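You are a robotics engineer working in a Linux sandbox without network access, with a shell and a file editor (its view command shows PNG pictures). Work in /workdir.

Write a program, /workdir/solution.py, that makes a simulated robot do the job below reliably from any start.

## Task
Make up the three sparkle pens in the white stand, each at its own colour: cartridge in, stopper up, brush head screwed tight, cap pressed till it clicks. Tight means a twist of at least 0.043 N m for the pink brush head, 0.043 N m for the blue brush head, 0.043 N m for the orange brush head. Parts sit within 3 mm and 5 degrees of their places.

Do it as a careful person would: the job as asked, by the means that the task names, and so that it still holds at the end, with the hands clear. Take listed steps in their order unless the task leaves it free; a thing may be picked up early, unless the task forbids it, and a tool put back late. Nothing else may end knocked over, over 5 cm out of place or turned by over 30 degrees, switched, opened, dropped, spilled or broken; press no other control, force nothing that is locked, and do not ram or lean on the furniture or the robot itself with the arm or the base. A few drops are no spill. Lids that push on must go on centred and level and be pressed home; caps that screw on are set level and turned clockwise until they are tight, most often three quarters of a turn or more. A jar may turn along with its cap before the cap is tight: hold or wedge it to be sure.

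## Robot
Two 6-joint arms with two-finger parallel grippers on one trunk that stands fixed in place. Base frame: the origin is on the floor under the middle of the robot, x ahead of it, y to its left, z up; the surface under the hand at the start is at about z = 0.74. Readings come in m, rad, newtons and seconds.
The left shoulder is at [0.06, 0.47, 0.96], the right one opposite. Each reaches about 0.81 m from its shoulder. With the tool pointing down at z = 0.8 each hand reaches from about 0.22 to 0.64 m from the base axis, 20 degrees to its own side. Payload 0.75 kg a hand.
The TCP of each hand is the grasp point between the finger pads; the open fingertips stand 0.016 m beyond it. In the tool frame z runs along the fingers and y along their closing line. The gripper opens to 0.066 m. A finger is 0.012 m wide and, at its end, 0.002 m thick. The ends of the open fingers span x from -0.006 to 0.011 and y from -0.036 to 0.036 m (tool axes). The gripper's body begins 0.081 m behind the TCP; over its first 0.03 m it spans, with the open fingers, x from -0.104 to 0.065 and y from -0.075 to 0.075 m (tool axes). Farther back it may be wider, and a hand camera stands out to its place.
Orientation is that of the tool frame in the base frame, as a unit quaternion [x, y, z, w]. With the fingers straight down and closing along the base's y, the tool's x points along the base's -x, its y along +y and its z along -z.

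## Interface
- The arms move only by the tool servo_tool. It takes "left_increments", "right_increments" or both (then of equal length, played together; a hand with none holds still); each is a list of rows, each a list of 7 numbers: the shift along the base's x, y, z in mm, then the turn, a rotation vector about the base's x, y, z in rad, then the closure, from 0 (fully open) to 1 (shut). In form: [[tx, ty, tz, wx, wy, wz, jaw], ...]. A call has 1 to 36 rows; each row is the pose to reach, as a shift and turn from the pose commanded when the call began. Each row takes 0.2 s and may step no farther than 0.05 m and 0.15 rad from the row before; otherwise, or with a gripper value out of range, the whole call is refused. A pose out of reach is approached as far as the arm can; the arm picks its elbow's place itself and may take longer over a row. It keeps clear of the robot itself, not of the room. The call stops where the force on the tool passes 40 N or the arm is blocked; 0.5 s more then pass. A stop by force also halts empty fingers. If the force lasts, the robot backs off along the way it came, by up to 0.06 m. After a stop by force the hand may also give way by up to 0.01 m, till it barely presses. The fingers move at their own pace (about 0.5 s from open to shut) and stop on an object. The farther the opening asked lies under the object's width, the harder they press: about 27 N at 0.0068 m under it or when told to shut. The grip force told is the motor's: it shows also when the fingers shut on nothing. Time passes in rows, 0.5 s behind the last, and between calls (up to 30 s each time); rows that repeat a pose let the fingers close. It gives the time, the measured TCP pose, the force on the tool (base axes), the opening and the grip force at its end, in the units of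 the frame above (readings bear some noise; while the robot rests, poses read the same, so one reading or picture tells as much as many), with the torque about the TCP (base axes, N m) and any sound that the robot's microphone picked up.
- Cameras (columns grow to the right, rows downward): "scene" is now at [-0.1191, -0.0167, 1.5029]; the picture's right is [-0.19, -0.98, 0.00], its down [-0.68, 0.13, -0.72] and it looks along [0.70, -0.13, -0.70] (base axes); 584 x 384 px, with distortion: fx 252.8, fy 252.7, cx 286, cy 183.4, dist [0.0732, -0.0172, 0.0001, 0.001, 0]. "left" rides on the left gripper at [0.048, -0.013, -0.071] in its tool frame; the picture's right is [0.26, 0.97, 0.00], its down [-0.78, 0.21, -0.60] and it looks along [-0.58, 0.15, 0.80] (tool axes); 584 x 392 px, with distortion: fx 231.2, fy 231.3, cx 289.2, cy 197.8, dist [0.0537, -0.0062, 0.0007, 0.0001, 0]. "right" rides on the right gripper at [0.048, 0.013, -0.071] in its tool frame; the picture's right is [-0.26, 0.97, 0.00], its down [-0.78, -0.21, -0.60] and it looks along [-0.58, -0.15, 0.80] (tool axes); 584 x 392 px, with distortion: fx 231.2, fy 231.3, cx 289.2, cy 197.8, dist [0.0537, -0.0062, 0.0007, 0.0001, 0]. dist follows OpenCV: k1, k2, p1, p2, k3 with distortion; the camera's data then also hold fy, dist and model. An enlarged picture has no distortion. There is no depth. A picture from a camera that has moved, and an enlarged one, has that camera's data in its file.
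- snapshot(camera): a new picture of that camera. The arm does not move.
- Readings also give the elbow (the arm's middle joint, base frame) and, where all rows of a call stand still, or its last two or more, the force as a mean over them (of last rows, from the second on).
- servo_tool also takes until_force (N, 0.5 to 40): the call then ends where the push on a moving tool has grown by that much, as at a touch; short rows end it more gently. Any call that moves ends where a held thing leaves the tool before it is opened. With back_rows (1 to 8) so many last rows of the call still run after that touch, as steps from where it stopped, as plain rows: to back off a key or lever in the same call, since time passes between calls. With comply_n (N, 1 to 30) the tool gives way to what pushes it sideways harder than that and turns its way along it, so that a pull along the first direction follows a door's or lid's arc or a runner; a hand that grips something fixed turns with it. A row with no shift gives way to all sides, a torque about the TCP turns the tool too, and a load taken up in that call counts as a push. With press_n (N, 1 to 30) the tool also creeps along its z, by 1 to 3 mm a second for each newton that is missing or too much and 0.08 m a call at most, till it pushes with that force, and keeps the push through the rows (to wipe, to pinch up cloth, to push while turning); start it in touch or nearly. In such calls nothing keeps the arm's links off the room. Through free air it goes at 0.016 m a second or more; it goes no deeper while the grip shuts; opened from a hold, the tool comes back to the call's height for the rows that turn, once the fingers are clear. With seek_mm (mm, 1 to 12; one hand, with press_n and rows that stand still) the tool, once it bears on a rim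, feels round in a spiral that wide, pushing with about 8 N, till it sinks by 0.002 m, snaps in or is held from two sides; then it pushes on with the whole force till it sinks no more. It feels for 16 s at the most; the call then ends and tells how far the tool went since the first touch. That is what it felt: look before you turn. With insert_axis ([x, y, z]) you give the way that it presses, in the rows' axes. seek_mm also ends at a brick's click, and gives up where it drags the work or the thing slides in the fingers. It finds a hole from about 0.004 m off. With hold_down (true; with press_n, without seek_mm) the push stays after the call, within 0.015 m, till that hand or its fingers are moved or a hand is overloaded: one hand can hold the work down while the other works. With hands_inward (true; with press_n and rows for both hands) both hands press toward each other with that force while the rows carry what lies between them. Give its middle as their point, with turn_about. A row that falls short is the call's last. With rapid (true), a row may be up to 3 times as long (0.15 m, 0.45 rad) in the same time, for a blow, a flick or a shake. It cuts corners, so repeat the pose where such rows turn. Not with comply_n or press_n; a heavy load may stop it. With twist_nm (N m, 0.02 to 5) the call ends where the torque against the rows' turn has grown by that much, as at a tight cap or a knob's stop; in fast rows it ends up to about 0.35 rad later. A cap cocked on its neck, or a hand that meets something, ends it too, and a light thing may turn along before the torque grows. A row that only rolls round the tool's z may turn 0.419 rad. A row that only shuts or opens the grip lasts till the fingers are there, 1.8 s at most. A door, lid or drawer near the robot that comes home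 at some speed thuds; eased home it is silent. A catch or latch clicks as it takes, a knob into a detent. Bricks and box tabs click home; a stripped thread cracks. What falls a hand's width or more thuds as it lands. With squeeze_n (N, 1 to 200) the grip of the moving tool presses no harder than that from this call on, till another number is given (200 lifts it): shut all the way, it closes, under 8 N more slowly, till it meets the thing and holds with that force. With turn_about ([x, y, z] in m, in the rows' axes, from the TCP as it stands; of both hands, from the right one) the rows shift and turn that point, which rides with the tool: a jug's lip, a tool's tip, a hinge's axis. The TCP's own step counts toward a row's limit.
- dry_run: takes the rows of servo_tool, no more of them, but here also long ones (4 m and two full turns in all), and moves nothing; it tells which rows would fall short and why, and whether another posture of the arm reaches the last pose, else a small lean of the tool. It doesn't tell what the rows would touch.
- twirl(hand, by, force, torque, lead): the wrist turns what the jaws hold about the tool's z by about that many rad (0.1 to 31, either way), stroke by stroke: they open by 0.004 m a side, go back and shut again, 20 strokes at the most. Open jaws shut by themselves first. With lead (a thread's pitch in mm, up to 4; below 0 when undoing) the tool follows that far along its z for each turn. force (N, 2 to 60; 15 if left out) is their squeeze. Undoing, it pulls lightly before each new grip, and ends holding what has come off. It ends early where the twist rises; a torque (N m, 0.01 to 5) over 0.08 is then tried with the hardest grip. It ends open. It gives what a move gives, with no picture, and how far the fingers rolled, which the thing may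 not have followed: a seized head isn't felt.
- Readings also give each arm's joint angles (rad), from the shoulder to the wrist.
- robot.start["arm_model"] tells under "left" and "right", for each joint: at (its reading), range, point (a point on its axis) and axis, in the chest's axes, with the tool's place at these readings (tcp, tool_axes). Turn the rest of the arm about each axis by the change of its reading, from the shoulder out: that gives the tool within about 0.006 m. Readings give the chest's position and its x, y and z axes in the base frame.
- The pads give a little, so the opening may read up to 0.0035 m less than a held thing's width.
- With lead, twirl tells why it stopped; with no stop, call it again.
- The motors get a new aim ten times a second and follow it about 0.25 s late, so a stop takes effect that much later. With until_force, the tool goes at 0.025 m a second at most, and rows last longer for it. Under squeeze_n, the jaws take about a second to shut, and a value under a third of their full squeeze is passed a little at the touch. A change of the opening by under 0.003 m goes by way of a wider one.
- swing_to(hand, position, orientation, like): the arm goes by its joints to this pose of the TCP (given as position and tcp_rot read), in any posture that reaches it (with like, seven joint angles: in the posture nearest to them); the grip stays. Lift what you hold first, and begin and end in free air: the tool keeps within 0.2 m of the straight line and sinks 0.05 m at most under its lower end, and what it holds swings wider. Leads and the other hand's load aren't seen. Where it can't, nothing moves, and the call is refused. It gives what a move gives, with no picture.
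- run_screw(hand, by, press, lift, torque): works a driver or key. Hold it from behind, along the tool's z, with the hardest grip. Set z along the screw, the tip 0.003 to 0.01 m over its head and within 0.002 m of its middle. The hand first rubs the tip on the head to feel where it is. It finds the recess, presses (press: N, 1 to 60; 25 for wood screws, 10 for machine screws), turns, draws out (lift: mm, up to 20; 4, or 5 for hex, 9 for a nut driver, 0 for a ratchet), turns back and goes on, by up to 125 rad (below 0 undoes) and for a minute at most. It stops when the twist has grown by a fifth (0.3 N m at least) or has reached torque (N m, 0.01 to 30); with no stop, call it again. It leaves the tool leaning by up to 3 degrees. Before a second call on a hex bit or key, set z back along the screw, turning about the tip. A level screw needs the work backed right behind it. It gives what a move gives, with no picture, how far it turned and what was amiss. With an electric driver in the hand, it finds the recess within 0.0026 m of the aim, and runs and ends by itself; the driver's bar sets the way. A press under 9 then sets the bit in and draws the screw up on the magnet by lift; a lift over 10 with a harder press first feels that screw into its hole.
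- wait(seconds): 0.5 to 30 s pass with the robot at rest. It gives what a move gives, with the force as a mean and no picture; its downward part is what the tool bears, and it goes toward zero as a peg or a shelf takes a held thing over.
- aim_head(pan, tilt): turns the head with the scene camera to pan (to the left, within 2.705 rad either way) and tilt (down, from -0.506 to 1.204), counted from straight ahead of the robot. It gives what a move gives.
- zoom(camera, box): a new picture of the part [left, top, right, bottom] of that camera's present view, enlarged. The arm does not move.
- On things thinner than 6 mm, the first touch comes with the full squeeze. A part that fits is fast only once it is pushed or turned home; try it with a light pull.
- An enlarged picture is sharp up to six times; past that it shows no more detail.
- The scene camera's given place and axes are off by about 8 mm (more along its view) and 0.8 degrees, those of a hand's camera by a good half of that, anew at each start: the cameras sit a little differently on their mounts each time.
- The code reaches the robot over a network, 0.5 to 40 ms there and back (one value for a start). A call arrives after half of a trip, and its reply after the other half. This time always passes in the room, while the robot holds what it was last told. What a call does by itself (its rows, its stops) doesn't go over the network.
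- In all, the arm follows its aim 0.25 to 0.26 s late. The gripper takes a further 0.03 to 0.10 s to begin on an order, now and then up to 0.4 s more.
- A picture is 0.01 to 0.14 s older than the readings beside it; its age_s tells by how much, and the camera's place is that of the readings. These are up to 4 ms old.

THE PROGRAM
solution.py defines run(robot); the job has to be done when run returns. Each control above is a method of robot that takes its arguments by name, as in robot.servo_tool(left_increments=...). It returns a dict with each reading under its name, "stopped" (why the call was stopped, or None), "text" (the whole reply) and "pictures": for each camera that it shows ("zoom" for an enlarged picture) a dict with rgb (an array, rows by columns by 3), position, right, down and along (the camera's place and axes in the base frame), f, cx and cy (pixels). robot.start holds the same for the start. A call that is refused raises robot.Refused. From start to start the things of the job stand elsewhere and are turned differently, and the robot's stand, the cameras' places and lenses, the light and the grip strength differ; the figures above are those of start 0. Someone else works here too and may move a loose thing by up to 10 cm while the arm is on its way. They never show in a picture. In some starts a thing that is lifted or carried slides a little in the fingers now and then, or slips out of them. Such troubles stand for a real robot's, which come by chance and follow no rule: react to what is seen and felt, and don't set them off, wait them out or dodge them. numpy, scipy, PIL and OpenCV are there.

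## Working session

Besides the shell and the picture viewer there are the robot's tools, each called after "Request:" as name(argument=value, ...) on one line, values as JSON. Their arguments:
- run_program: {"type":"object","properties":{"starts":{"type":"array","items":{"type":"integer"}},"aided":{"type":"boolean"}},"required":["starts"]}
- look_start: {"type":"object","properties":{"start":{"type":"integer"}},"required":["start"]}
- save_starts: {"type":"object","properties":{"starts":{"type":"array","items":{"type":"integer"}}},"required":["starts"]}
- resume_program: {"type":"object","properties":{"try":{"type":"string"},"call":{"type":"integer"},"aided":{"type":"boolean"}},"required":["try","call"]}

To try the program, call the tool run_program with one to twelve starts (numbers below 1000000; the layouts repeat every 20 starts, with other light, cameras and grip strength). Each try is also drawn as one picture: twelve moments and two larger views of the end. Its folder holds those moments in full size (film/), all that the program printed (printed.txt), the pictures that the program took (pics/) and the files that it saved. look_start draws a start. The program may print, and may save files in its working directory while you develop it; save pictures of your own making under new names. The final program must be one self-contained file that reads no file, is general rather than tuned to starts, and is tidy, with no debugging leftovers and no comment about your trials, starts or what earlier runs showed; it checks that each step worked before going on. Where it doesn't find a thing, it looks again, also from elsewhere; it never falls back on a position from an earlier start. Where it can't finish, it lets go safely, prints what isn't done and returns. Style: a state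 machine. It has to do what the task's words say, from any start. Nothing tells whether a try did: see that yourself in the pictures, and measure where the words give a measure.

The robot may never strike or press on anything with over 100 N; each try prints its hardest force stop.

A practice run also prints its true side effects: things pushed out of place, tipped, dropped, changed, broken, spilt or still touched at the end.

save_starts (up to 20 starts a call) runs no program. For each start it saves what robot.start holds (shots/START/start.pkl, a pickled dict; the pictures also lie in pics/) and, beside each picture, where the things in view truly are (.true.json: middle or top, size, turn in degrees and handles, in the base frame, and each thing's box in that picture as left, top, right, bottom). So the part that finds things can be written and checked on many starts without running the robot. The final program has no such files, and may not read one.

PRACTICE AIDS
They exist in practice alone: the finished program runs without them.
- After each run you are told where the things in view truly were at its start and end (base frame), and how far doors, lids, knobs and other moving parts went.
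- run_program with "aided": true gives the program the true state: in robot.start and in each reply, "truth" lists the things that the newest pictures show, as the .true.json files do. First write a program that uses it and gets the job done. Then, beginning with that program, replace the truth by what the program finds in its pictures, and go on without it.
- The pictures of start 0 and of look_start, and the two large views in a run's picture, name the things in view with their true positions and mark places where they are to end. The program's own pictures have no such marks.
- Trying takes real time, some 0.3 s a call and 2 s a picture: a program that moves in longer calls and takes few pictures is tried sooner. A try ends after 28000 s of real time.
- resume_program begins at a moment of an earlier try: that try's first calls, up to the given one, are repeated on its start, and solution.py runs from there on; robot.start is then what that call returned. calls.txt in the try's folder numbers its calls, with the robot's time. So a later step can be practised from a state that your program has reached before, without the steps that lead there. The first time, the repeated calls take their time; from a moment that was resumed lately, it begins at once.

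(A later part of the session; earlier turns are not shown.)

```bash
cd /workdir && ls && ls runs | tail -20 && wc -l src/*.py && grep -v "stock\|pano\|stops so far" runs/036_start111/log.txt | tail -120
```

```text
__pycache__
build.sh
dev
mont.py
pics
runs
shots
solution.py
src
start0
t1.py
t2.py
t3.py
t4.py
t5.py
t6.py
t7.py
t8.py
tab.py
v
034_start51
034_start55
035_start21
035_start22
035_start23
035_start24
035_start25
035_start27
036_start100
036_start101
036_start102
036_start103
036_start104
036_start105
036_start106
036_start107
036_start108
036_start109
036_start110
036_start111
  283 src/a_geom.py
  237 src/b_arm.py
  335 src/c_sight.py
  104 src/d_room.py
  765 src/e_job.py
 1724 total
[1188 t=1552 r=1611] recover ('orange', 'head')
[1188 t=1552 r=1611] survey ('orange', 'head')
   truth {'centre': [0.629, 0.046, 0.749], 'yaw': 177.0, 'tilt': 90, 'foot_top_z': [0.739, 0.76]}
[1203 t=1563 r=1627] search ('orange', 'head')
[1209 t=1575 r=1634] examine ('orange', 'head')
   fit#55 refine [622.8  18.  749.4] ax[ 4.  57.2] h86.0 d[-2.3  0.1  0.2] share 0.74 len 157
   fit#56 refine [623.1  18.  749.2] ax[ 3.3 57.2] h86.7 d[-2.9 -0.3 -0.1] share 0.74 len 150
   fit#57 refine [622.9  18.  749.4] ax[ 4.1 57.1] h85.9 d[-3.  -0.8  0.2] share 0.74 len 157
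   truth {'centre': [0.629, 0.046, 0.749], 'yaw': 177.0, 'tilt': 90, 'foot_top_z': [0.739, 0.76]}
[1219 t=1595 r=1649] choose_grasp ('orange', 'head')
   EXC Trouble('neither hand can take it')
[1219 t=1595 r=1649] recover ('orange', 'head')
[1221 t=1601 r=1651] survey ('orange', 'head')
   truth {'centre': [0.629, 0.046, 0.749], 'yaw': 177.0, 'tilt': 90, 'foot_top_z': [0.739, 0.76]}
[1235 t=1607 r=1665] examine ('orange', 'head')
   fit#58 refine [622.8  18.1 749.4] ax[ 4.2 57.1] h85.8 d[-1.9  0.4  0.2] share 0.74 len 156
   fit#59 refine [623.   18.1 749.2] ax[ 3.2 57.2] h86.8 d[-2.7 -0.3 -0.1] share 0.75 len 151
   fit#60 refine [623.   18.1 749.2] ax[ 3.2 57.2] h86.8 d[-2.6 -0.8 -0. ] share 0.75 len 151
   truth {'centre': [0.629, 0.046, 0.749], 'yaw': 177.0, 'tilt': 90, 'foot_top_z': [0.739, 0.76]}
[1244 t=1624 r=1676] choose_grasp ('orange', 'head')
   EXC Trouble('neither hand can take it')
[1244 t=1624 r=1676] recover ('orange', 'head')
[1246 t=1629 r=1678] survey ('orange', 'head')
   truth {'centre': [0.629, 0.046, 0.749], 'yaw': 177.0, 'tilt': 90, 'foot_top_z': [0.739, 0.76]}
[1260 t=1635 r=1690] examine ('orange', 'head')
   fit#61 refine [623.   18.  749.3] ax[ 3.4 57.2] h86.6 d[-1.6  0.3  0. ] share 0.75 len 152
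   fit#62 refine [623.   18.1 749.2] ax[ 3.3 57.2] h86.7 d[-2.8 -0.4 -0. ] share 0.76 len 152
   fit#63 refine [622.7  18.1 749.6] ax[ 4.2 57.1] h85.8 d[-1.3 -0.1  0.3] share 0.75 len 157
   truth {'centre': [0.629, 0.046, 0.749], 'yaw': 177.0, 'tilt': 90, 'foot_top_z': [0.739, 0.76]}
[1269 t=1652 r=1702] choose_grasp ('orange', 'head')
   EXC Trouble('neither hand can take it')
[1269 t=1652 r=1702] recover ('orange', 'head')
[1271 t=1657 r=1704] survey ('orange', 'head')
   truth {'centre': [0.629, 0.046, 0.749], 'yaw': 177.0, 'tilt': 90, 'foot_top_z': [0.739, 0.76]}
[1285 t=1663 r=1716] search ('orange', 'head')
[1291 t=1675 r=1722] examine ('orange', 'head')
   fit#64 refine [622.7  18.  749.5] ax[ 4.6 57.1] h85.4 d[ 2.5 -0.2  0.3] share 0.73 len 154
   fit#65 refine [623.   18.1 749.2] ax[ 3.4 57.2] h86.6 d[-2.  -0.4 -0. ] share 0.73 len 149
   fit#66 refine [623.   18.1 749.2] ax[ 3.3 57.2] h86.7 d[-2.9 -0.9 -0. ] share 0.73 len 149
   truth {'centre': [0.629, 0.046, 0.749], 'yaw': 177.0, 'tilt': 90, 'foot_top_z': [0.739, 0.76]}
[1301 t=1696 r=1737] choose_grasp ('orange', 'head')
   EXC Trouble('neither hand can take it')
[1301 t=1696 r=1737] recover ('orange', 'head')
[1303 t=1701 r=1739] survey ('orange', 'head')
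   truth {'centre': [0.629, 0.046, 0.749], 'yaw': 177.0, 'tilt': 90, 'foot_top_z': [0.739, 0.76]}
[1317 t=1708 r=1755] examine ('orange', 'head')
   fit#67 refine [622.8  18.1 749.4] ax[ 3.7 57.2] h86.3 d[-1.8  0.4  0.2] share 0.72 len 151
   fit#68 refine [622.7  18.1 749.5] ax[ 3.7 57.2] h86.3 d[ 1.3 -0.6  0.3] share 0.72 len 151
   fit#69 refine [622.7  18.1 749.6] ax[ 4.  57.2] h86.0 d[ 4.  -0.3  0.3] share 0.72 len 151
   truth {'centre': [0.629, 0.046, 0.749], 'yaw': 177.0, 'tilt': 90, 'foot_top_z': [0.739, 0.76]}
[1326 t=1725 r=1769] choose_grasp ('orange', 'head')
   EXC Trouble('neither hand can take it')
[1326 t=1725 r=1769] recover ('orange', 'head')
[1328 t=1730 r=1771] survey ('orange', 'head')
   truth {'centre': [0.629, 0.046, 0.749], 'yaw': 177.0, 'tilt': 90, 'foot_top_z': [0.739, 0.76]}
[1342 t=1736 r=1787] examine ('orange', 'head')
   fit#70 refine [622.7  18.1 749.5] ax[ 3.7 57.2] h86.3 d[-1.9  0.4  0.2] share 0.74 len 153
   fit#71 refine [622.6  18.2 749.6] ax[ 3.8 57.2] h86.2 d[ 1.  -0.5  0.3] share 0.74 len 153
   fit#72 refine [622.6  18.1 749.6] ax[ 4.  57.1] h86.0 d[ 3.7 -0.3  0.4] share 0.73 len 153
   truth {'centre': [0.629, 0.046, 0.749], 'yaw': 177.0, 'tilt': 90, 'foot_top_z': [0.739, 0.76]}
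[1351 t=1754 r=1802] choose_grasp ('orange', 'head')
   EXC Trouble('neither hand can take it')
[1351 t=1754 r=1802] recover ('orange', 'head')
[1353 t=1759 r=1805] survey ('orange', 'head')
   truth {'centre': [0.34, -0.117, 0.77], 'yaw': 15.0, 'tilt': 0, 'foot_top_z': [0.752, 0.788]}
[1367 t=1765 r=1817] choose_grasp ('pink', 'cap')
   plan 29.5 left h-60 t30 -> h-45 t30 aside=False open32 goal [485.2 116.9 863. ] ax[0. 0.] h14.9
[1367 t=1765 r=1817] approach ('pink', 'cap')
   fit#73 refine [ 334.6 -120.8  752. ] ax[ 0.1 -0. ] h0.0 d[-0.1 -0.1  0. ] share 0.94 len 87
   truth {'centre': [0.34, -0.117, 0.77], 'yaw': 15.0, 'tilt': 0, 'foot_top_z': [0.752, 0.788]}
[1373 t=1779 r=1826] pick ('pink', 'cap')
   settle True n4 miss[0.1 0.4 2. ] rot[ 0.1 -0.4  0.5]
   lower True n3 miss[-0.5 -0.5 -0.3] F[-5.0, 6.8, 1.8]
   settle True n0 miss[-0.5 -0.5 -0.3] rot[ 0.3 -0.4  0.6]
   shut 15.4 26.6N
[1386 t=1792 r=1837] align ('pink', 'cap')
   watch 2 h60 t41 0.27
   settle True n2 miss[-1.2 -0.9  0.5] rot[-0.4 -0.4 -0.4]
   fit#74 measure_place [485.  116.9 839.7] ax[0.1 0.1] h-75.5 d[-0.1  0.   0. ] share 0.64 len 103
   fit#75 measure_hold [485.8 118.4 912.7] ax[ 0.8 -1.1] h15.2 d[-0.3  1.   0.2] share 0.79 len 129
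[1396 t=1806 r=1852] insert ('pink', 'cap')
   lower True n6 miss[ 0.3 -0.5  0.2] F[0.8, 0.4, 1.8]
   lower True n7 miss[ 1.1  0.8 -0.2] F[0.5, 0.1, 1.6]
   lower True n1 miss[0.6 0.8 0.7] F[-0.3, -0.4, 2.1]
[1410 t=1818 r=1864] press ('pink', 'cap')
   !! left ['heard: snap']
[1418 t=1826 r=1872] inspect ('pink', 'cap')
   watch 2 h60 t41 0.28
   fit#76 measure_seat [485.  117.  860.1] ax[-0.5  0.2] h14.7 d[-0.  -0.   0.1] share 0.77 len 147
   truth {'centre': [0.49, 0.12, 0.878], 'yaw': 31.0, 'tilt': 0, 'foot_top_z': [0.86, 0.896]}
[1424 t=1828 r=1879] survey ('pink', 'cap')
   truth {'centre': [0.391, -0.163, 0.77], 'yaw': 113.0, 'tilt': 0, 'foot_top_z': [0.752, 0.788]}
[1439 t=1839 r=1896] choose_grasp ('blue', 'cap')
   plan 26.1 right h-75 t40 -> h45 t40 aside=False open32 goal [484.6  66.8 863. ] ax[0. 0.] h119.9
[1439 t=1839 r=1898] approach ('blue', 'cap')
   fit#77 refine [ 385.9 -166.9  752. ] ax[0.  0.1] h-0.0 d[ 0.  -0.1 -0. ] share 0.91 len 88
   truth {'centre': [0.391, -0.163, 0.77], 'yaw': 113.0, 'tilt': 0, 'foot_top_z': [0.752, 0.788]}
[1446 t=1856 r=1910] pick ('blue', 'cap')
   settle True n1 miss[0.4 0.3 1.1] rot[-0.1  0.4  0.3]
   lower True n5 miss[ 0.  -0.2  0.2] F[-4.9, -5.2, 1.4]
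   settle True n0 miss[ 0.  -0.2  0.2] rot[-0.4  0.6  0. ]
   shut 15.6 26.2N
[1458 t=1869 r=1919] align ('blue', 'cap')
   watch 2 h-75 t30 0.27
   settle True n1 miss[ 0.5 -0.2  0.3] rot[-0.  -0.1  0.2]
   fit#78 measure_place [485.   67.2 839.6] ax[ 0.3 -0. ] h44.4 d[ 0.5  0.3 -0. ] share 0.57 len 88
   fit#79 measure_hold [484.5  67.1 914.4] ax[-0.3 -0.2] h119.6 d[0.4 0.2 1.4] share 0.70 len 117
[1469 t=1890 r=1942] insert ('blue', 'cap')
   lower True n7 miss[0.3 0.1 0.1] F[4.7, 6.3, 1.2]
   lower True n9 miss[-0.2  0.2 -0.3] F[-0.2, 0.5, 2.3]
   lower True n2 miss[-0.4 -0.   1.2] F[0.3, -0.1, 1.6]
[1487 t=1905 r=1958] press ('blue', 'cap')
   !! right ['heard: snap']
[1497 t=1914 r=1972] inspect ('blue', 'cap')
   watch 2 h-75 t30 0.28
   fit#80 measure_seat [485.3  67.3 860.2] ax[-0.2 -0.5] h119.7 d[0.1 0.1 0.2] share 0.71 len 136
   truth {'centre': [0.49, 0.07, 0.878], 'yaw': -126.0, 'tilt': 0, 'foot_top_z': [0.86, 0.896]}
[1503 t=1917 r=1979] survey ('blue', 'cap')
   truth {'centre': [0.49, 0.07, 0.878], 'yaw': -126.0, 'tilt': 0, 'foot_top_z': [0.86, 0.896]}
end 1931.4 1988.9099657535553
```

```bash
cd /workdir && cat src/e_job.py
```

```text
# ---------------------------------------------------------------- the job

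class Handling(NamedTuple):
    """How a kind of part is gripped and put in. The last four are heights of its foot."""
    height: float           # of the grip above the part's foot
    high: float             # of a grip with the fingertips, for tight spots
    point: np.ndarray       # where the grip lies in the tool's frame
    opening: float
    squeeze: float
    play: float             # how far astray it may come to its place
    entry: float            # where it can first touch there
    caught: float           # where it is surely in
    release: float          # where it is let go
    seat: float             # where it rests then


def handling(height, high, point, opening, squeeze, play, *levels):
    return Handling(height * MM, high * MM, np.array(point) * MM, opening * MM, squeeze, play * MM,
                    *(BOARD_Z + np.array(levels) * MM))


HANDLING = {
    "barrel": handling(66, 78, (4.5, 0, 5), 34, 25, 0.65, 30, 24, 8, 6),
    "cartridge": handling(77.5, 80, (5, 0, 9), 24, 14, 0.9, 99, 86, 37, 20.5),
    "head": handling(14, 29.5, (5, 0, 9), 34, 18, 0.9, 102.5, 97.5, 92, 93),
    "cap": handling(26, 34, (5, 0, 7), 32, 27, 1.5, 136, 118, 111, 108),
}
FINGERTIP = np.array([7.5, 0, 13]) * MM
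HOVER = 25 * MM                     # a held part is measured this far above its place
THREAD, PITCH = 900, 2 * MM         # degrees from the thread's start to its end; its advance in a turn
NEAR_END = 120                      # the twist is felt from this many degrees before the thread's end to as many after
OVERTURN = THREAD + 540             # by this turn the fingers have long been slipping on a tight head
TIGHT_TORQUE = 0.043
SCREW_OPENING = 40 * MM
ACROSS_FLATS = 17.4 * MM            # a wider grip on a barrel is on its corners, where it may roll
ATTEMPTS = 8


class Grip(NamedTuple):
    tool: np.ndarray
    point: np.ndarray       # where the part's axis is gripped, in the tool's frame
    opening: float
    radius: float           # of the part there


class Plan(NamedTuple):
    merit: float
    arm: Arm
    grip: Grip
    goal: np.ndarray        # the part's pose where it is let go
    aside: bool             # the goal is only a better place to take it from


def standoff(tool):
    """The pose from which the open fingers go round a part, and to which they leave it."""
    return shifted(tool, 25 * MM * UP - 35 * MM * tool[:3, 2])


def at_height(frame, z):
    return shifted(frame, (z - frame[2, 3]) * UP)


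def around(frame, low, high, radius):
    """The corners of a box round a stretch of a part's axis."""
    return apply(frame, list(product((-radius, radius), (-radius, radius), (low, high))))


class Job:
    """The state machine: each state is a method that returns the next state."""

    def __init__(self, robot):
        self.robot = robot
        self.arms = [Arm(robot, "left"), Arm(robot, "right")]
        self.board = self.stand = self.scene_fix = None
        self.sockets, self.loose, self.mounted = {}, {}, {}
        self.fixtures = np.zeros((0, 4))
        self.steps, self.done, self.failures = [], set(), Counter()
        self.part = self.plan = self.taken_from = None
        self.examined = self.misses = self.turned = 0
        self.felt_home = False
        self.dice = np.random.default_rng(0)

    def run(self):
        state, mishaps = self.clear_view, 0
        while state and mishaps < 80:
            try:
                state = state()
            except (Trouble, self.robot.Refused) as trouble:
                print(f"{' '.join(self.part or ['setting up'])}: {trouble}")
                self.failures[self.part] += 1
                state, mishaps = self.recover, mishaps + 1
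        missing = [f"{colour} {kind}" for colour, kind in product(TINTS, SHAPES) if (colour, kind) not in self.done]
        print("Not done: " + ", ".join(missing) if missing else "All three pens are made up.")

    # what is known of the room

    @property
    def shape(self):
        return SHAPES[self.part[1]]

    @property
    def handling(self):
        return HANDLING[self.part[1]]

    def whim(self):
        """A little chance in each choice once something has gone wrong, so that it is not done the same way again."""
        return self.dice.uniform(0, 2 * min(self.failures[self.part] + self.misses // 2, 3))

    def other(self, arm):
        return self.arms[arm is self.arms[0]]

    def surroundings(self, hands=(), ignore=(), hand_balls=HAND_BALLS):
        """The fixtures, the stand, the parts but for those to ignore, and hands at the given poses."""
        top = apply(self.stand, lattice(STAND_HALF - 2 * MM, 8 * MM)).reshape(-1, 3) - 3 * MM * UP
        balls = [self.fixtures, np.c_[top, np.full(len(top), 3 * MM)]]
        balls += [SHAPES[part[1]].balls(frame) for part, frame in {**self.loose, **self.mounted}.items()
                  if part not in ignore]
        balls += [np.c_[apply(tool, hand_balls[:, :3]), hand_balls[:, 3]] for tool in hands]
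        return Surroundings(self.board, np.concatenate(balls))

    def due(self, part):
        """Whether the part that comes before this one in its pen is in place."""
        before = dict(zip(list(SHAPES)[1:], SHAPES)).get(part[1])
        return before is None or (part[0], before) in self.done

    def foreseen(self):
        """The job as it will be when all three pens stand with their heads on."""
        later = copy(self)
        later.mounted = {(colour, kind): at_height(upright(apply(self.stand, socket)), HANDLING[kind].seat)
                         for colour, socket in self.sockets.items() for kind in ("barrel", "head")}
        return later

    def pen(self):
        return [part for part in self.mounted if part[0] == self.part[0]]

    def place(self):
        """The point over which the present part goes in."""
        colour, kind = self.part
        if kind == "barrel":
            return apply(self.stand, self.sockets[colour])
        if kind == "cap":
            return apply(self.mounted[colour, "head"], 25 * MM * UP)
        return apply(self.mounted[colour, "barrel"], SHAPES["barrel"].length * UP)

    def spot(self, view, colour, kinds, centre, reach):
        """The loose parts of one colour in a picture; its label and its other known parts are passed over."""
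        label = np.array(list(product((-30, -11), (-19, 19), (2, -20)))) * MM + self.sockets[colour]
        known = [apply(self.stand, label)]
        for (tint, kind), frame in {**self.loose, **self.mounted}.items():
            if tint == colour and kind not in kinds:
                known.append(around(frame, 0, SHAPES[kind].length + 2 * MM, SHAPES[kind].radius + 1 * MM))
        return find_parts(view, self.board, colour, kinds, known, centre, reach)

    def refine(self, views, frame, spin=0.15):
        """The present part's pose, from pictures that show it at rest near frame."""
        lying, barrel = is_lying(frame), self.part[1] == "barrel"
        rise = 1.5 if lying or frame[2, 3] > BOARD_Z + 2 * MM else 0.2
        spread = doubt(np.array([2.5, 2.5, rise]) * MM, 0.03 if lying else 0.012, spin if lying or barrel else 1e-4)
        return fit_outline(views, self.shape.shown(self.part[0], frame), frame, spread)

    def best_fit(self, views, guesses):
        spins = [upright(np.zeros(3), spin) for spin in ((0, 20, 40) if self.part[1] == "barrel" else [0])]
        return max((self.refine(views, guess @ spin) for guess, spin in product(guesses, spins)),
                   key=lambda fit: fit.support)

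    def locate(self, views, frame):
        """The present part's pose, from pictures of where it was last seen. It may stand, lie or lean."""
        (colour, kind), shape, guesses = self.part, self.shape, [frame]
        for view in views:
            for guess in self.spot(view, colour, [kind], apply(frame, shape.middle), 0.06).values():
                guesses += [guess, *leaning(guess, shape, view.eye)] if shape.long and is_lying(guess) else [guess]
        fit = self.best_fit(views, guesses)
        if shape.long and is_lying(fit.frame):
            fit = self.best_fit(views, [fit.frame, end_for_end(fit.frame, shape)])
        if fit.share < 0.35:
            del self.loose[self.part]
            raise Trouble("it is not where it was seen")
        return fit.frame

    def view_of(self, arm, frame, margin):
        return arm.look(self.board, around(frame, -margin, self.shape.length + margin, self.shape.radius + margin))

    # moving about

    def go(self, arm, target):
        if np.abs(gap(target, arm.tool)).max() > 0.012:
            arm.travel(self.surroundings([self.other(arm).tool]).route(arm, target))

    def parked(self, arm):
        return tool_pose(np.array([0.30, arm.sign * 0.56, 1.08]), arm.sign * 10, 0)

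    def park(self, *arms):
        for arm in sorted(arms, key=lambda arm: -arm.sign * arm.tool[1, 3]):
            self.go(arm, self.parked(arm))

    def reach_round(self, arm, grasp, point):
        """From the stand-off, bring the open fingers round a part."""
        above = at_height(grasp, arm.tool[2, 3] - 15 * MM)
        arm.travel([above])
        arm.settle(above, point, within=1.5 * MM, height=4 * MM, tries=6)
        free = arm.lower(grasp, point, step=7 * MM)
        if arm.miss(grasp, point)[2] < -5 * MM:
            raise Trouble("the fingers met something")
        if free:
            arm.settle(grasp, point, within=1.4 * MM, height=2 * MM, angle=0.03, tries=5)

    def let_go(self, arm):
        arm.carried = None
        arm.set_jaws(self.handling.opening)
        arm.travel([shifted(arm.tool, 20 * MM * UP), standoff(arm.tool)], pace=12 * MM)

    def watch(self, worker, tools, point):
        """Bring the other hand's camera to where it sees the point from across the worker's."""
        arm, ignore = self.other(worker), self.pen() + [self.part]
        room, sight = self.surroundings(tools), self.surroundings(tools[:1], ignore, HAND_BALLS[2:])
        along = heading_of(point - apply(tools[0], worker.mount[:3, 3]))
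        options = []
        for heading, elevation, distance in product(range(-180, 180, 15), (30, 42), (0.19, 0.23, 0.28, 0.34)):
            tool, across = camera_on(arm, point, heading, elevation, distance), abs(np.sin(np.radians(heading - along)))
            if across > 0.4 and sight.in_sight(apply(tool, arm.mount[:3, 3]), point):
                merit = room.merit(arm, [tool], OPENING, enough=50 * MM)
                stays = np.abs(gap(tool, arm.tool)).max() < 0.06
                merit += 12 * across - 30 * distance + elevation / 12 + 3 * stays + self.whim()
                options.append((merit, tool, stays))
        best = best_of(options)
        if best is None:
            self.park(arm)
            return [worker]
        if not best[2]:
            self.go(arm, best[1])
        if arm.jaw:
            arm.set_jaws(OPENING)
        return [worker, arm]

    # planning

    def grips(self, frame, makeshift):
        """The grips with level jaws on the present part. A makeshift one only serves to move it out of a tight spot."""
        how, lying = self.handling, is_lying(frame)
        holds = [(how.height, how.point, how.opening, self.shape.radius)]
        if makeshift:
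            for height in np.linspace(7 * MM, how.height, 4 if self.shape.long else 2) if lying else [how.high]:
                radius = self.shape.radius_at(height - 4 * MM * (not lying))
                holds.append((height, how.point if lying else FINGERTIP, 2 * radius + 10 * MM, radius))
        for height, point, opening, radius in holds:
            if lying:
                ways = product(heading_of(frame[:3, 2]) + np.array([0, 180]), range(-40, 51, 5))
            else:
                step = 60 if self.part[1] == "barrel" else 15
                ways = product(heading_of(frame[:3, 0]) + np.arange(0, 360, step), range(15, 51, 5))
            for heading, tilt in ways:
                if lying:
                    lean = np.radians(abs(tilt))
                    depth = (0.72 * self.shape.radius - 5 * MM * np.sin(lean)) / np.cos(lean)
                    point = np.array([how.point[0], 0, max(how.point[2], 17 * MM - depth)])
                yield Grip(tool_pose(apply(frame, height * UP), heading, tilt, point), point, opening, radius)

    def picks(self, frame, makeshift=False):
        """(merit, arm, grip) for every way to pick the present part up, the best first."""
        room, options = self.surroundings(ignore=[self.part]), []
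        for arm, grip in product(self.arms, list(self.grips(frame, makeshift))):
            tools = [grip.tool, standoff(grip.tool), shifted(grip.tool, 35 * MM * UP)]
            merit = room.merit(arm, tools, grip.opening) - 2 * (grip.opening < self.handling.opening)
            options.append((merit + self.whim(), arm, grip))
        return sorted((option for option in options if np.isfinite(option[0])), key=lambda option: -option[0])

    def shut_in(self, part):
        """Whether the pens, once they stand, will keep the hands from a small part that can be taken now."""
        frame, now = self.loose[part], copy(self)
        if SHAPES[part[1]].long or self.failures[part] > 3 or np.linalg.norm((frame - self.stand)[:3, 3]) > 0.16:
            return False
        now.part = part
        present, later = [max((pick[0] for pick in job.picks(frame, True)), default=-np.inf)
                          for job in (now, now.foreseen())]
        return later < min(5, present - 2)

    def goals(self, room, arm, held):
        """(merit, pose) for every way round in which the arm can put the part in, held so."""
        how = self.handling
        for spin in heading_of(self.stand[:3, 0]) + np.arange(0, 360, 60 if self.part[1] == "barrel" else 15):
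            goal = at_height(upright(self.place(), spin), how.release)
            last = goal @ inverse(held)
            tools = [last, standoff(last), at_height(goal, how.entry + HOVER + 8 * MM) @ inverse(held)]
            yield room.merit(arm, tools, how.opening) + self.whim(), goal

    def plan_direct(self, frame):
        """The best way to take the present part from frame to its place in one grip."""
        room, plans, tried = self.surroundings(ignore=self.pen() + [self.part]), [], set()
        for merit, arm, grip in self.picks(frame):
            held = inverse(grip.tool) @ frame
            lean = np.degrees(np.arctan2(-held[0, 2], -held[2, 2]))
            if (arm.side, round(lean / 5)) not in tried and abs(lean) < 96:
                tried.add((arm.side, round(lean / 5)))
                plans += [Plan(merit + onward - abs(lean - 28) / 12, arm, grip, goal, False)
                          for onward, goal in self.goals(room, arm, held)]
        return best_of(plans)

    def free_poses(self, arm, frame, held):
        """Poses on open board at which the arm can put the part down as it lay, the best first."""
        room, middle = self.surroundings(ignore=[self.part]), apply(frame, self.shape.middle)
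< truncated lines 303-480 >
...self.loose[self.part] = found[kind]
                    return self.examine
        self.failures[self.part] += 2
        raise Trouble("it is not to be found")

    def examine(self):
        """See from two sides how the part stands or lies, and how it is turned."""
        frame, kind = self.loose[self.part], self.part[1]
        self.examined += 1
        if self.examined > 4:
            raise Trouble("it does not stay where it is seen")
        best = best_of(self.viewpoints(frame))
        if best is None:
            return self.choose_grasp
        _, arm, tools = best
        self.park(self.other(arm))
        arm.set_jaws(OPENING)
        views = []
        for tool in tools:
            self.go(arm, tool)
            views.append(self.view_of(arm, frame, 18 * MM))
        self.loose[self.part] = seen = self.locate(views, frame)
        if kind == "cap" and is_lying(seen):
            toward_eyes = unit((views[0].eye + views[1].eye - 2 * apply(frame, self.shape.middle)) * [1, 1, 0])
            if not is_lying(frame) or abs(seen[:3, 2] @ toward_eyes) < 0.8:
                return self.examine
            top_is_near = seen[:3, 2] @ toward_eyes > 0
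            if end_is_closed(views, apply(seen, self.shape.length * top_is_near * UP), seen[:3, 2]) != top_is_near:
                self.loose[self.part] = end_for_end(seen, self.shape)
        return self.choose_grasp

    # states: bringing it to its place

    def choose_grasp(self):
        frame = self.loose[self.part]
        self.plan = self.due(self.part) and self.plan_direct(frame) or self.plan_aside(frame)
        if self.plan is None:
            raise Trouble("neither hand can take it")
        return self.approach

    def approach(self):
        """Stand off the part, and see that it is still there."""
        arm, grip, frame = self.plan.arm, self.plan.grip, self.loose[self.part]
        self.park(self.other(arm))
        arm.set_jaws(grip.opening, squeeze_n=self.handling.squeeze)
        self.go(arm, standoff(grip.tool))
        fit = self.refine([self.view_of(arm, frame, 12 * MM)], frame, spin=0.02)
        point = apply(grip.tool, grip.point)
        shift = apply(fit.frame @ inverse(frame), point) - point
        if fit.share < 0.38 or np.linalg.norm(shift) > 6 * MM:
            return self.examine
        self.plan = self.plan._replace(grip=grip._replace(tool=shifted(grip.tool, shift)))
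        self.loose[self.part] = shifted(frame, shift)
        return self.pick

    def pick(self):
        arm, grip, frame = self.plan.arm, self.plan.grip, self.loose[self.part]
        self.reach_round(arm, grip.tool, grip.point)
        arm.set_jaws(0)
        if not 1.3 * grip.radius < arm.width < 2 * grip.radius + 2 * MM:
            raise Trouble("the fingers did not close on it")
        if self.part[1] == "barrel" and arm.width > ACROSS_FLATS and not is_lying(frame) and self.examined < 3:
            self.let_go(arm)
            self.loose[self.part], self.examined = frame @ upright(np.zeros(3), 30), self.examined + 1
            return self.choose_grasp
        self.taken_from, self.turned, self.felt_home = self.loose.pop(self.part), 0, False
        arm.carried = Carried(self.shape, inverse(grip.tool) @ frame)
        foot = arm.carried.held[:3, 3]
        for _ in range(4):
            arm.nudge(np.r_[arm.miss(grip.tool, foot)[:2], 9 * MM], foot)
        return self.put_aside if self.plan.aside else self.align

    def put_aside(self):
        arm, point = self.plan.arm, self.plan.grip.point
        tool = self.plan.goal @ inverse(arm.carried.held)
        self.go(arm, shifted(tool, HOVER * UP))
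        arm.settle(shifted(tool, 18 * MM * UP), point, within=2 * MM, height=4 * MM, tries=4)
        arm.lower(shifted(tool, -1 * MM * UP), point, give=5 * MM, steer=0.6)
        self.loose[self.part], self.examined = self.plan.goal, 0
        self.let_go(arm)
        return self.examine if self.due(self.part) and not self.failures[self.part] else self.survey

    def holding_at(self, z):
        """The tool's pose that holds the part plumb over its place, with its foot at that height."""
        heading = heading_of(self.plan.goal[:3, 0])
        if self.part[1] == "barrel":
            heading -= (heading - heading_of(self.stand[:3, 0]) + 30) % 60 - 30
        return at_height(upright(self.place(), heading), z) @ inverse(self.plan.arm.carried.held)

    def measure_place(self, views):
        colour, kind = self.part
        slack = np.array([2, 2, 0.2]) * MM
        if kind == "barrel":
            empty = [("dim", SOCKET + socket) for tint, socket in self.sockets.items()
                     if (tint, kind) not in self.mounted]
            fit = fit_outline(views, empty, self.stand, doubt(slack, 1e-4, 0.02))
        else:
            base = (colour, "head" if kind == "cap" else "barrel")
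            frame = self.mounted[base]
            fit = fit_outline(views, SHAPES[base[1]].painted(colour, STAND_Z - frame[2, 3]), frame, doubt(slack, 0.012))
        if fit.share < 0.33:
            raise Trouble("its place is not to be made out")
        if kind == "barrel":
            self.stand = fit.frame
        else:
            self.mounted[base] = fit.frame

    def measure_hold(self, arm, views):
        """Find how the part sits in the fingers: it may have slid along their pads and swung between them."""
        frame, (x, y, z), none = arm.tool @ arm.carried.held, arm.tool[:3, :3].T, np.zeros(3)
        spin = 0.12 if self.part[1] == "barrel" else 1e-4
        for wider in (1, 2.5):
            spread = np.c_[np.r_[x * 3 * MM * wider, none], np.r_[z * 3 * MM * wider, none], np.r_[y * 1 * MM, none],
                           np.r_[none, y * 0.05 * wider], np.r_[none, np.cross(y, UP) * 0.015], np.r_[none, UP * spin]]
            fit = fit_outline(views, self.shape.painted(self.part[0]), frame, spread, self.handling.height * UP)
            if fit.share > 0.4:
                arm.carried = Carried(self.shape, inverse(arm.tool) @ fit.frame)
                return np.linalg.norm(fit.frame[:3, 3] - frame[:3, 3])
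        raise Trouble("it is not to be made out in the fingers")

    def align(self):
        """Hold the part over its place, and measure both with two cameras."""
        arm, how = self.plan.arm, self.handling
        for _ in range(3):
            hover, last = self.holding_at(how.entry + HOVER), self.holding_at(how.release)
            if not np.isfinite(self.surroundings(ignore=self.pen()).merit(arm, [hover, last], how.opening)):
                raise Trouble("it sits in the fingers so that it can't be put in")
            self.go(arm, shifted(hover, 6 * MM * UP))
            entry = np.r_[self.place()[:2], how.entry]
            cameras = self.watch(arm, [hover, last, standoff(last)], entry + 10 * MM * UP)
            arm.settle(hover, arm.carried.held[:3, 3], within=1.5 * MM, height=3 * MM, tries=6)
            top = HOVER + min(self.shape.length, 60 * MM)
            views = [camera.look(self.board, around(upright(entry), -52 * MM, top, 14 * MM)) for camera in cameras]
            self.measure_place(views)
            if self.measure_hold(arm, views) < 4 * MM:
                break
        return self.insert

    def insert(self):
        """Come down plumb over the place. Where the part is astray just above the rim, rise and come down again."""
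        arm, how, kind = self.plan.arm, self.handling, self.part[1]
        foot, gate = arm.carried.held[:3, 3], self.holding_at(how.entry + 1.5 * MM)
        for patience in np.linspace(1, 2, 7):
            arm.lower(gate, foot, give=12 * MM)
            if np.linalg.norm(arm.miss(gate, foot)[:2]) < patience * how.play:
                break
            arm.nudge(22 * MM * UP, foot)
        arm.lower(self.holding_at(how.caught - 4.5 * MM), foot, step=3.5 * MM, steer=0.8)
        if apply(arm.tool, foot)[2] > how.caught:
            self.misses += 1
            arm.travel([self.holding_at(how.entry + HOVER)], pace=8 * MM)
            if self.misses % 4 == 0:
                raise Trouble("it does not go in")
            return self.align
        self.mounted[self.part] = at_height(arm.tool @ arm.carried.held, how.seat)
        if kind != "head":
            arm.lower(self.holding_at(how.release), foot, step=7 * MM, steer=0.4, give=10 * MM)
        if kind == "cap":
            return self.press
        self.let_go(arm)
        return self.inspect

    def press(self):
        """Push the cap down, a newton or so at a time, till it clicks."""
        arm, how = self.plan.arm, self.handling
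        seated, foot, pushed = self.holding_at(how.seat), arm.carried.held[:3, 3], 0
        while not self.felt_home and pushed < 75 * MM and arm.miss(seated, foot)[2] < 7 * MM:
            before = arm.tool[2, 3]
            reply = arm.send([np.r_[0.5 * arm.miss(seated, foot)[:2], -3 * MM, 0, 0, 0]])
            self.felt_home = any(sound in reply["text"] for sound in ("snap", "click"))
            pushed += 3 * MM - (before - arm.tool[2, 3])
        for _ in range(int(pushed / (4 * MM))):
            if arm.miss(seated, foot)[2] < -1.5 * MM:
                break
            arm.send([np.r_[0.5 * arm.miss(seated, foot)[:2], 4 * MM, 0, 0, 0]])
        self.let_go(arm)
        return self.inspect

    def screw(self):
        """Turn the head stroke by stroke till it holds the fingers back by more than the torque that is asked.

        Fingers that slip for long roll off the collar, so the strokes are short near the thread's end. The wrist's
        friction differs with a stroke's length, so only the short ones are compared.
        """
        how = self.handling
        arm, tools = self.plan_strokes(np.r_[self.place()[:2], how.seat + 8.5 * MM])
        self.plan = self.plan._replace(arm=arm)
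        self.park(self.other(arm))
        arm.set_jaws(SCREW_OPENING, squeeze_n=how.squeeze)
        self.go(arm, standoff(tools[0]))
        self.reach_round(arm, tools[0], how.point)
        at, twists = 0, []
        while not self.felt_home and self.turned < OVERTURN:
            if at > len(tools) - 3:
                arm.travel(tools[at - 1::-1])
                at = 0
            arm.settle(tools[at], how.point, within=1.5 * MM, height=2 * MM, angle=0.03, tries=5)
            arm.set_jaws(0)
            if abs(arm.width - 17.5 * MM) > 2.5 * MM:
                raise Trouble("the fingers did not close on it")
            stroke = tools[at + 1:][:max(2, (THREAD - NEAR_END - self.turned) // 10)]
            at, self.turned = at + len(stroke), self.turned + 10 * len(stroke)
            arm.travel(stroke)
            if self.turned > THREAD - NEAR_END:
                twists.append(arm.twist())
            if self.turned >= THREAD + NEAR_END:
                self.felt_home = np.mean(twists[-5:]) - np.mean(twists[:5]) > TIGHT_TORQUE
            arm.set_jaws(SCREW_OPENING)
        self.let_go(arm)
        return self.inspect

    def measure_seat(self, z):
        """The pose of the part that has been put in, with its foot near that height, as both cameras see it."""
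        arm, (colour, kind) = self.plan.arm, self.part
        frame = upright(np.r_[self.place()[:2], z], heading_of(self.mounted[self.part][:3, 0]))
        sunk = max(0, self.handling.entry - z) * self.shape.long
        points = around(frame, sunk - 8 * MM, self.shape.length + 14 * MM, 14 * MM)
        if np.linalg.norm(arm.tool[:3, 3] - points.mean(0)) > 0.2:
            self.watch(self.other(arm), [self.other(arm).tool], points.mean(0))
        views = [camera.look(self.board, points) for camera in self.watch(arm, [arm.tool], points.mean(0))]
        pieces = [piece for piece in self.shape.painted(colour, sunk) if np.ptp(piece[1][:, 2]) > 0]
        for wider in (1, 3):
            spread = doubt(np.array([1.5, 1.5, 3]) * MM * wider, 0.03, 0.03 * (kind == "barrel") + 1e-4)
            fit = fit_outline(views, pieces, frame, spread, (sunk + self.shape.length) / 2 * UP)
            if fit.share > 0.36:
                return fit.frame
        del self.mounted[self.part]
        raise Trouble("it is not in its place")

    def inspect(self):
        """See whether the part sits where it belongs."""
        how, (colour, kind) = self.handling, self.part
        due = how.seat - PITCH * min(self.turned, THREAD) / 360
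        self.mounted[self.part] = frame = self.measure_seat(due)
        sits = frame[2, 3] - due < (2.5 * MM if self.shape.long or kind == "cap" and self.felt_home else 1.3 * MM)
        if sits and (kind != "head" or self.felt_home or self.turned >= OVERTURN):
            self.done.add(self.part)
            print(f"{colour} {kind}: in place")
            return self.survey
        on_thread = kind == "head" and frame[2, 3] < how.seat + 2 * MM
        if not sits and (self.turned or not on_thread):
            self.failures[self.part] += 1
            self.turned, self.felt_home = max(0, round((how.seat - frame[2, 3]) / PITCH * 360)), False
        if self.failures[self.part] >= ATTEMPTS:
            return self.survey
        if on_thread:
            return self.screw
        self.loose[self.part] = self.mounted.pop(self.part)
        return self.choose_grasp

    # states: when something has gone wrong

    def recover(self):
        """Draw back from the trouble. A part that is still in hand is kept; all else is let go."""
        if not self.steps:
            return self.clear_view if self.failures[None] < 3 else None
        arm = self.plan.arm if self.plan else None
        if arm and arm.carried and self.part not in self.mounted:
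            if self.failures[self.part] < ATTEMPTS + 3:
                if apply(arm.tool, arm.carried.held[:3, 3])[2] < self.handling.entry + 15 * MM:
                    arm.travel([shifted(arm.tool, HOVER * UP)], pace=8 * MM)
                self.park(self.other(arm))
                return self.replan
            arm.carried = None
            arm.lower(at_height(arm.tool, BOARD_Z), self.plan.grip.point, give=5 * MM)
        for arm in self.arms:
            if arm.tool[2, 3] < 0.92 or arm.width < 20 * MM:
                self.let_go(arm)
        return self.survey

    def replan(self):
        """Try the place from another side; where that has not helped, put the part down and take it afresh."""
        arm, failures, room = self.plan.arm, self.failures[self.part], self.surroundings(ignore=self.pen())
        onward = not self.plan.aside and best_of(self.goals(room, arm, arm.carried.held))
        if onward and failures % 3 and failures < ATTEMPTS:
            self.plan = self.plan._replace(goal=onward[1])
            return self.align
        aside = best_of(self.free_poses(arm, self.taken_from, arm.carried.held))
        if aside is None:
            raise Trouble("there is no room to put it down")
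        self.plan = self.plan._replace(goal=aside[1], aside=True)
        return self.put_aside


def run(robot):
    Job(robot).run()
```

```bash
cd /workdir && sed -n 300,484p src/e_job.py
```

```text
    def free_poses(self, arm, frame, held):
        """Poses on open board at which the arm can put the part down as it lay, the best first."""
        room, middle = self.surroundings(ignore=[self.part]), apply(frame, self.shape.middle)
        places = apply(self.board, lattice(BOARD_HALF - 50 * MM, 30 * MM)).reshape(-1, 3)
        space = np.minimum(cdist(places[:, :2], room.balls[:, :2]).min(1), places[:, 0] - DECK_EDGE - 40 * MM)
        liking = np.minimum(space, 70 * MM) - 0.1 * np.linalg.norm(places - [0.36, arm.sign * 0.12, BOARD_Z], axis=1)
        rise, options = self.shape.middle[2], []
        if is_lying(frame):
            rise, axis = self.shape.radius, frame[:3, 2]
            frame = turned_about(frame, np.cross(axis, unit(axis * [1, 1, 0])), middle)
        for place, spin in product(places[np.argsort(-liking)[:8]], np.radians(range(0, 360, 30))):
            goal = shifted(turned_about(frame, UP * spin, middle), place + rise * UP - middle)
            tool = goal @ inverse(held)
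            tools = [tool, standoff(tool), shifted(tool, HOVER * UP)]
            options.append((room.merit(arm, tools, self.handling.opening) + self.whim(), goal))
        return sorted((option for option in options if np.isfinite(option[0])), key=lambda option: -option[0])

    def plan_aside(self, frame):
        """A way to move the present part to where it can be taken from in one grip."""
        picks = sorted(self.picks(frame, True), key=lambda pick: -pick[0] - 6 * abs(pick[2].tool[2, 2]))
        then = self if self.due(self.part) else self.foreseen()
        for _, arm, grip in picks[:3]:
            plans = []
            for _, goal in self.free_poses(arm, frame, inverse(grip.tool) @ frame)[:24]:
                onward = then.plan_direct(goal)
                if onward:
                    plans.append(Plan(onward.merit, arm, grip, goal, True))
            if plans:
                return best_of(plans)
        return None

    def viewpoints(self, frame):
        """(merit, arm, two poses) to examine the part from: a lying cap end on, other lying parts from the side."""
        room, sight = self.surroundings(), self.surroundings(ignore=[self.part])
        middle, along, kind = apply(frame, self.shape.middle), heading_of(frame[:3, 2]), self.part[1]
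        headings = (along, along + 180) if kind == "cap" and is_lying(frame) else range(0, 360, 20)
        sides = (-22.5, 22.5) if kind == "barrel" else (-15, 15)    # two widths 45 degrees apart tell a hexagon's turn
        for arm, heading, elevation, distance in product(self.arms, headings, (35, 48), (0.17, 0.21, 0.26)):
            tools = [camera_on(arm, middle, heading + side, elevation, distance) for side in sides]
            clear = sum(sight.in_sight(apply(tool, arm.mount[:3, 3]), middle + 8 * MM * UP) for tool in tools)
            across = is_lying(frame) * abs(np.sin(np.radians(heading - along)))
            merit = room.merit(arm, tools, OPENING, enough=30 * MM) + 4 * clear + 8 * across - 40 * distance
            yield merit + self.whim(), arm, tools

    def plan_strokes(self, centre):
        """The arm, and its tool's poses through the longest clear clockwise stroke about the head."""
        how, room, options = self.handling, self.surroundings(ignore=self.pen()), []
        for arm, tilt in product(self.arms, range(15, 51, 5)):
            tools = [tool_pose(centre, heading, tilt, how.point) for heading in range(180, -180, -10)]
            merits = [room.merit(arm, [tool], SCREW_OPENING) for tool in tools]
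            for first, count in product(range(36), range(4, 11)):
                chosen = np.arange(first, first + count) % 36
                merit = min(merits[k] for k in chosen) + 12 * np.log(count - 1) - abs(tilt - 28) / 12
                options.append((merit, arm, [tools[k] for k in chosen]))
        for merit, arm, tools in sorted(options, key=lambda option: -option[0]):
            if np.isfinite(merit + room.merit(arm, [standoff(tools[0]), standoff(tools[-1])], SCREW_OPENING)):
                return arm, tools
        raise Trouble("neither hand can turn it")

    # states: setting up

    def clear_view(self):
        for arm in self.arms:
            arm.set_jaws(OPENING)
            arm.travel([at_height(arm.tool, 1.05), self.parked(arm)])
        return self.find_board

    def find_board(self):
        """Find the board, and by its grid how the scene camera truly points."""
        ahead = np.array([0.42, 0.0, BOARD_Z])
        for pan, tilt in ((0, 0.85), (0.3, 0.85), (-0.3, 0.85), (0, 1.0), (0, 0.7)):
            self.robot.aim_head(pan=pan, tilt=tilt)
            wide = View(self.robot.snapshot(camera="scene")["pictures"]["scene"])
            wide.balance(upright(ahead))
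            board, contrast = find_rectangle(wide, -wide.paint("wood"), ahead, 0.24, BOARD_HALF, 4 * MM, range(-10, 11))
            view = panorama(self.robot, wide, board)
            fit = fit_grid(view, board, True) if contrast > 0.2 else None
            if fit:
                view.frame = fit[0]
                view.balance(board)
                heading = heading_of(board[:3, 0])
                seen = find_rectangle(view, -view.paint("wood"), board[:3, 3], 0.24, BOARD_HALF, 4 * MM, [heading])[0]
                cells = np.round(apply(inverse(board), seen[:3, 3]) / GRID) * GRID
                shift = (view.told[:3, 3] - view.eye) * [1, 1, 0]
                self.board = upright(apply(board, cells) + shift, heading)
                self.scene_fix = shifted(view.frame, shift) @ inverse(view.told)
                view.frame = self.scene_fix @ view.told
                if self.find_stand(view):
                    self.take_stock(view)
                    return self.calibrate
        raise Trouble("the board with the stand is not to be seen")

    def find_stand(self, view):
        """Note where the stand is, and which socket has which colour. False where it does not show."""
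        centre, headings = at_height(self.board, STAND_Z)[:3, 3], heading_of(self.board[:3, 0]) + np.arange(-45, 46, 3)
        stand, contrast = find_rectangle(view, -view.paint("dim"), centre, 0.12, STAND_HALF, 2 * MM, headings)
        stand = max((stand, turned_about(stand, np.pi * UP, stand[:3, 3])), key=lambda s: label_colours(view, s).sum())
        labels = label_colours(view, stand)
        if contrast < 0.2 or labels.max(0).min() < 0.4 or len(set(labels.argmax(0))) < 3:
            return False
        if self.stand is None or np.linalg.norm(stand[:3, 3] - self.stand[:3, 3]) > 6 * MM:
            self.mounted = {part: stand @ inverse(self.stand) @ frame for part, frame in self.mounted.items()}
            self.stand, self.sockets = stand, dict(zip(TINTS, SOCKETS[labels.argmax(0)]))
        return True

    def take_stock(self, view):
        """Note where the fixtures and the loose parts are. A part that is hidden counts as where it was."""
        self.fixtures = find_fixtures(view, self.board)
        for colour in TINTS:
            kinds = [kind for kind in SHAPES if (colour, kind) not in self.mounted]
            for kind, frame in self.spot(view, colour, kinds, self.board[:3, 3], np.inf).items():
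                self.loose[colour, kind] = frame

    def calibrate(self):
        """Learn from a few views of the grid how each hand truly lies; the labels tell one cell from the next."""
        labels = [(colour, apply(self.stand, socket + LABEL)) for colour, socket in self.sockets.items()]
        cells = lattice([2 * GRID] * 2, GRID).reshape(-1, 3) @ self.board[:3, :3].T
        for arm in self.arms:
            for x, y, z, heading, tilt in ((-120, 100, 170, -40, 5), (-80, 140, 170, -85, 5), (-130, 200, 150, 5, 15),
                                           (-80, 80, 140, -55, 40), (-130, 100, 150, -20, 30)):
                point = self.stand[:3, 3] + np.array([x, arm.sign * y, z]) * MM
                arm.travel([tool_pose(point, arm.sign * heading, tilt)])
                view = arm.glance(self.board)
                fit = fit_grid(view, self.board, True)
                if fit:
                    view.frame = fit[0]
                    shown = [sum(label_shows(view, colour, label - cell) for colour, label in labels) for cell in cells]
                    if max(shown) > 1.4:
                        arm.calibrate(arm.q, shifted(fit[0], cells[np.argmax(shown)]), fit[1])
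            if len(arm.sightings) < 3:
                raise Trouble(f"the {arm.side} hand's camera does not make out the grid")
            self.park(arm)
        for kind in SHAPES:
            source = np.mean([frame[:3, 3] for part, frame in self.loose.items() if part[1] == kind] or [UP], axis=0)
            distance = {colour: np.linalg.norm(apply(self.stand, s) - source) for colour, s in self.sockets.items()}
            self.steps += [(colour, kind) for colour in sorted(TINTS, key=distance.get, reverse=True)]
        return self.survey

    # states: finding a part

    def survey(self):
        """With the hands out of the way, choose the next part and look the board over."""
        self.park(*self.arms)
        left = [part for part in self.steps
                if part not in self.done and self.due(part) and self.failures[part] < ATTEMPTS]
        if not left:
            return None
        self.part, self.examined, self.misses = left[0], 0, 0
        if self.part in self.mounted:
            return self.inspect
        view = panorama(self.robot, View(self.robot.snapshot(camera="scene")["pictures"]["scene"]), self.board)
        view.frame = self.scene_fix @ view.told
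        view.balance(self.board)
        self.find_stand(view)
        self.take_stock(view)
        if self.part[1] == "barrel":
            self.part = next(filter(self.shut_in, self.loose), self.part)
        if self.part not in self.loose or self.failures[self.part] % 3 == 2:
            return self.search
        return self.examine if self.part[1] == "barrel" or is_lying(self.loose[self.part]) else self.choose_grasp

    def search(self):
        """Look for the part with the hands' cameras, place by place."""
        colour, kind = self.part
        kinds = [other for other in SHAPES if (colour, other) not in self.mounted]
        last = self.loose.pop(self.part, self.stand if self.taken_from is None else self.taken_from)[:3, 3]
        places = apply(self.board, [(x, y, 0) for x in (-0.08, 0.11) for y in np.linspace(-0.36, 0.36, 6)])
        for place in sorted(places, key=lambda place: np.linalg.norm(place - last)):
            room = self.surroundings()
            best = best_of((room.merit(arm, [tool], OPENING, enough=40 * MM) + 4 * abs(tool[0, 1]), arm, tool)
                           for arm, heading in product(self.arms, range(-180, 180, 20))
                           for tool in [camera_on(arm, place, heading, 55, 0.27)])
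            if best:
                _, arm, tool = best
                self.park(self.other(arm))
                self.go(arm, tool)
                arm.set_jaws(OPENING)
                view = arm.look(self.board, around(upright(place), 0, 0.05, 0.1))
                found = self.spot(view, colour, kinds, place, 0.14)
                if kind in found:
                    self.loose[self.part] = found[kind]
                    return self.examine
        self.failures[self.part] += 2
        raise Trouble("it is not to be found")
```

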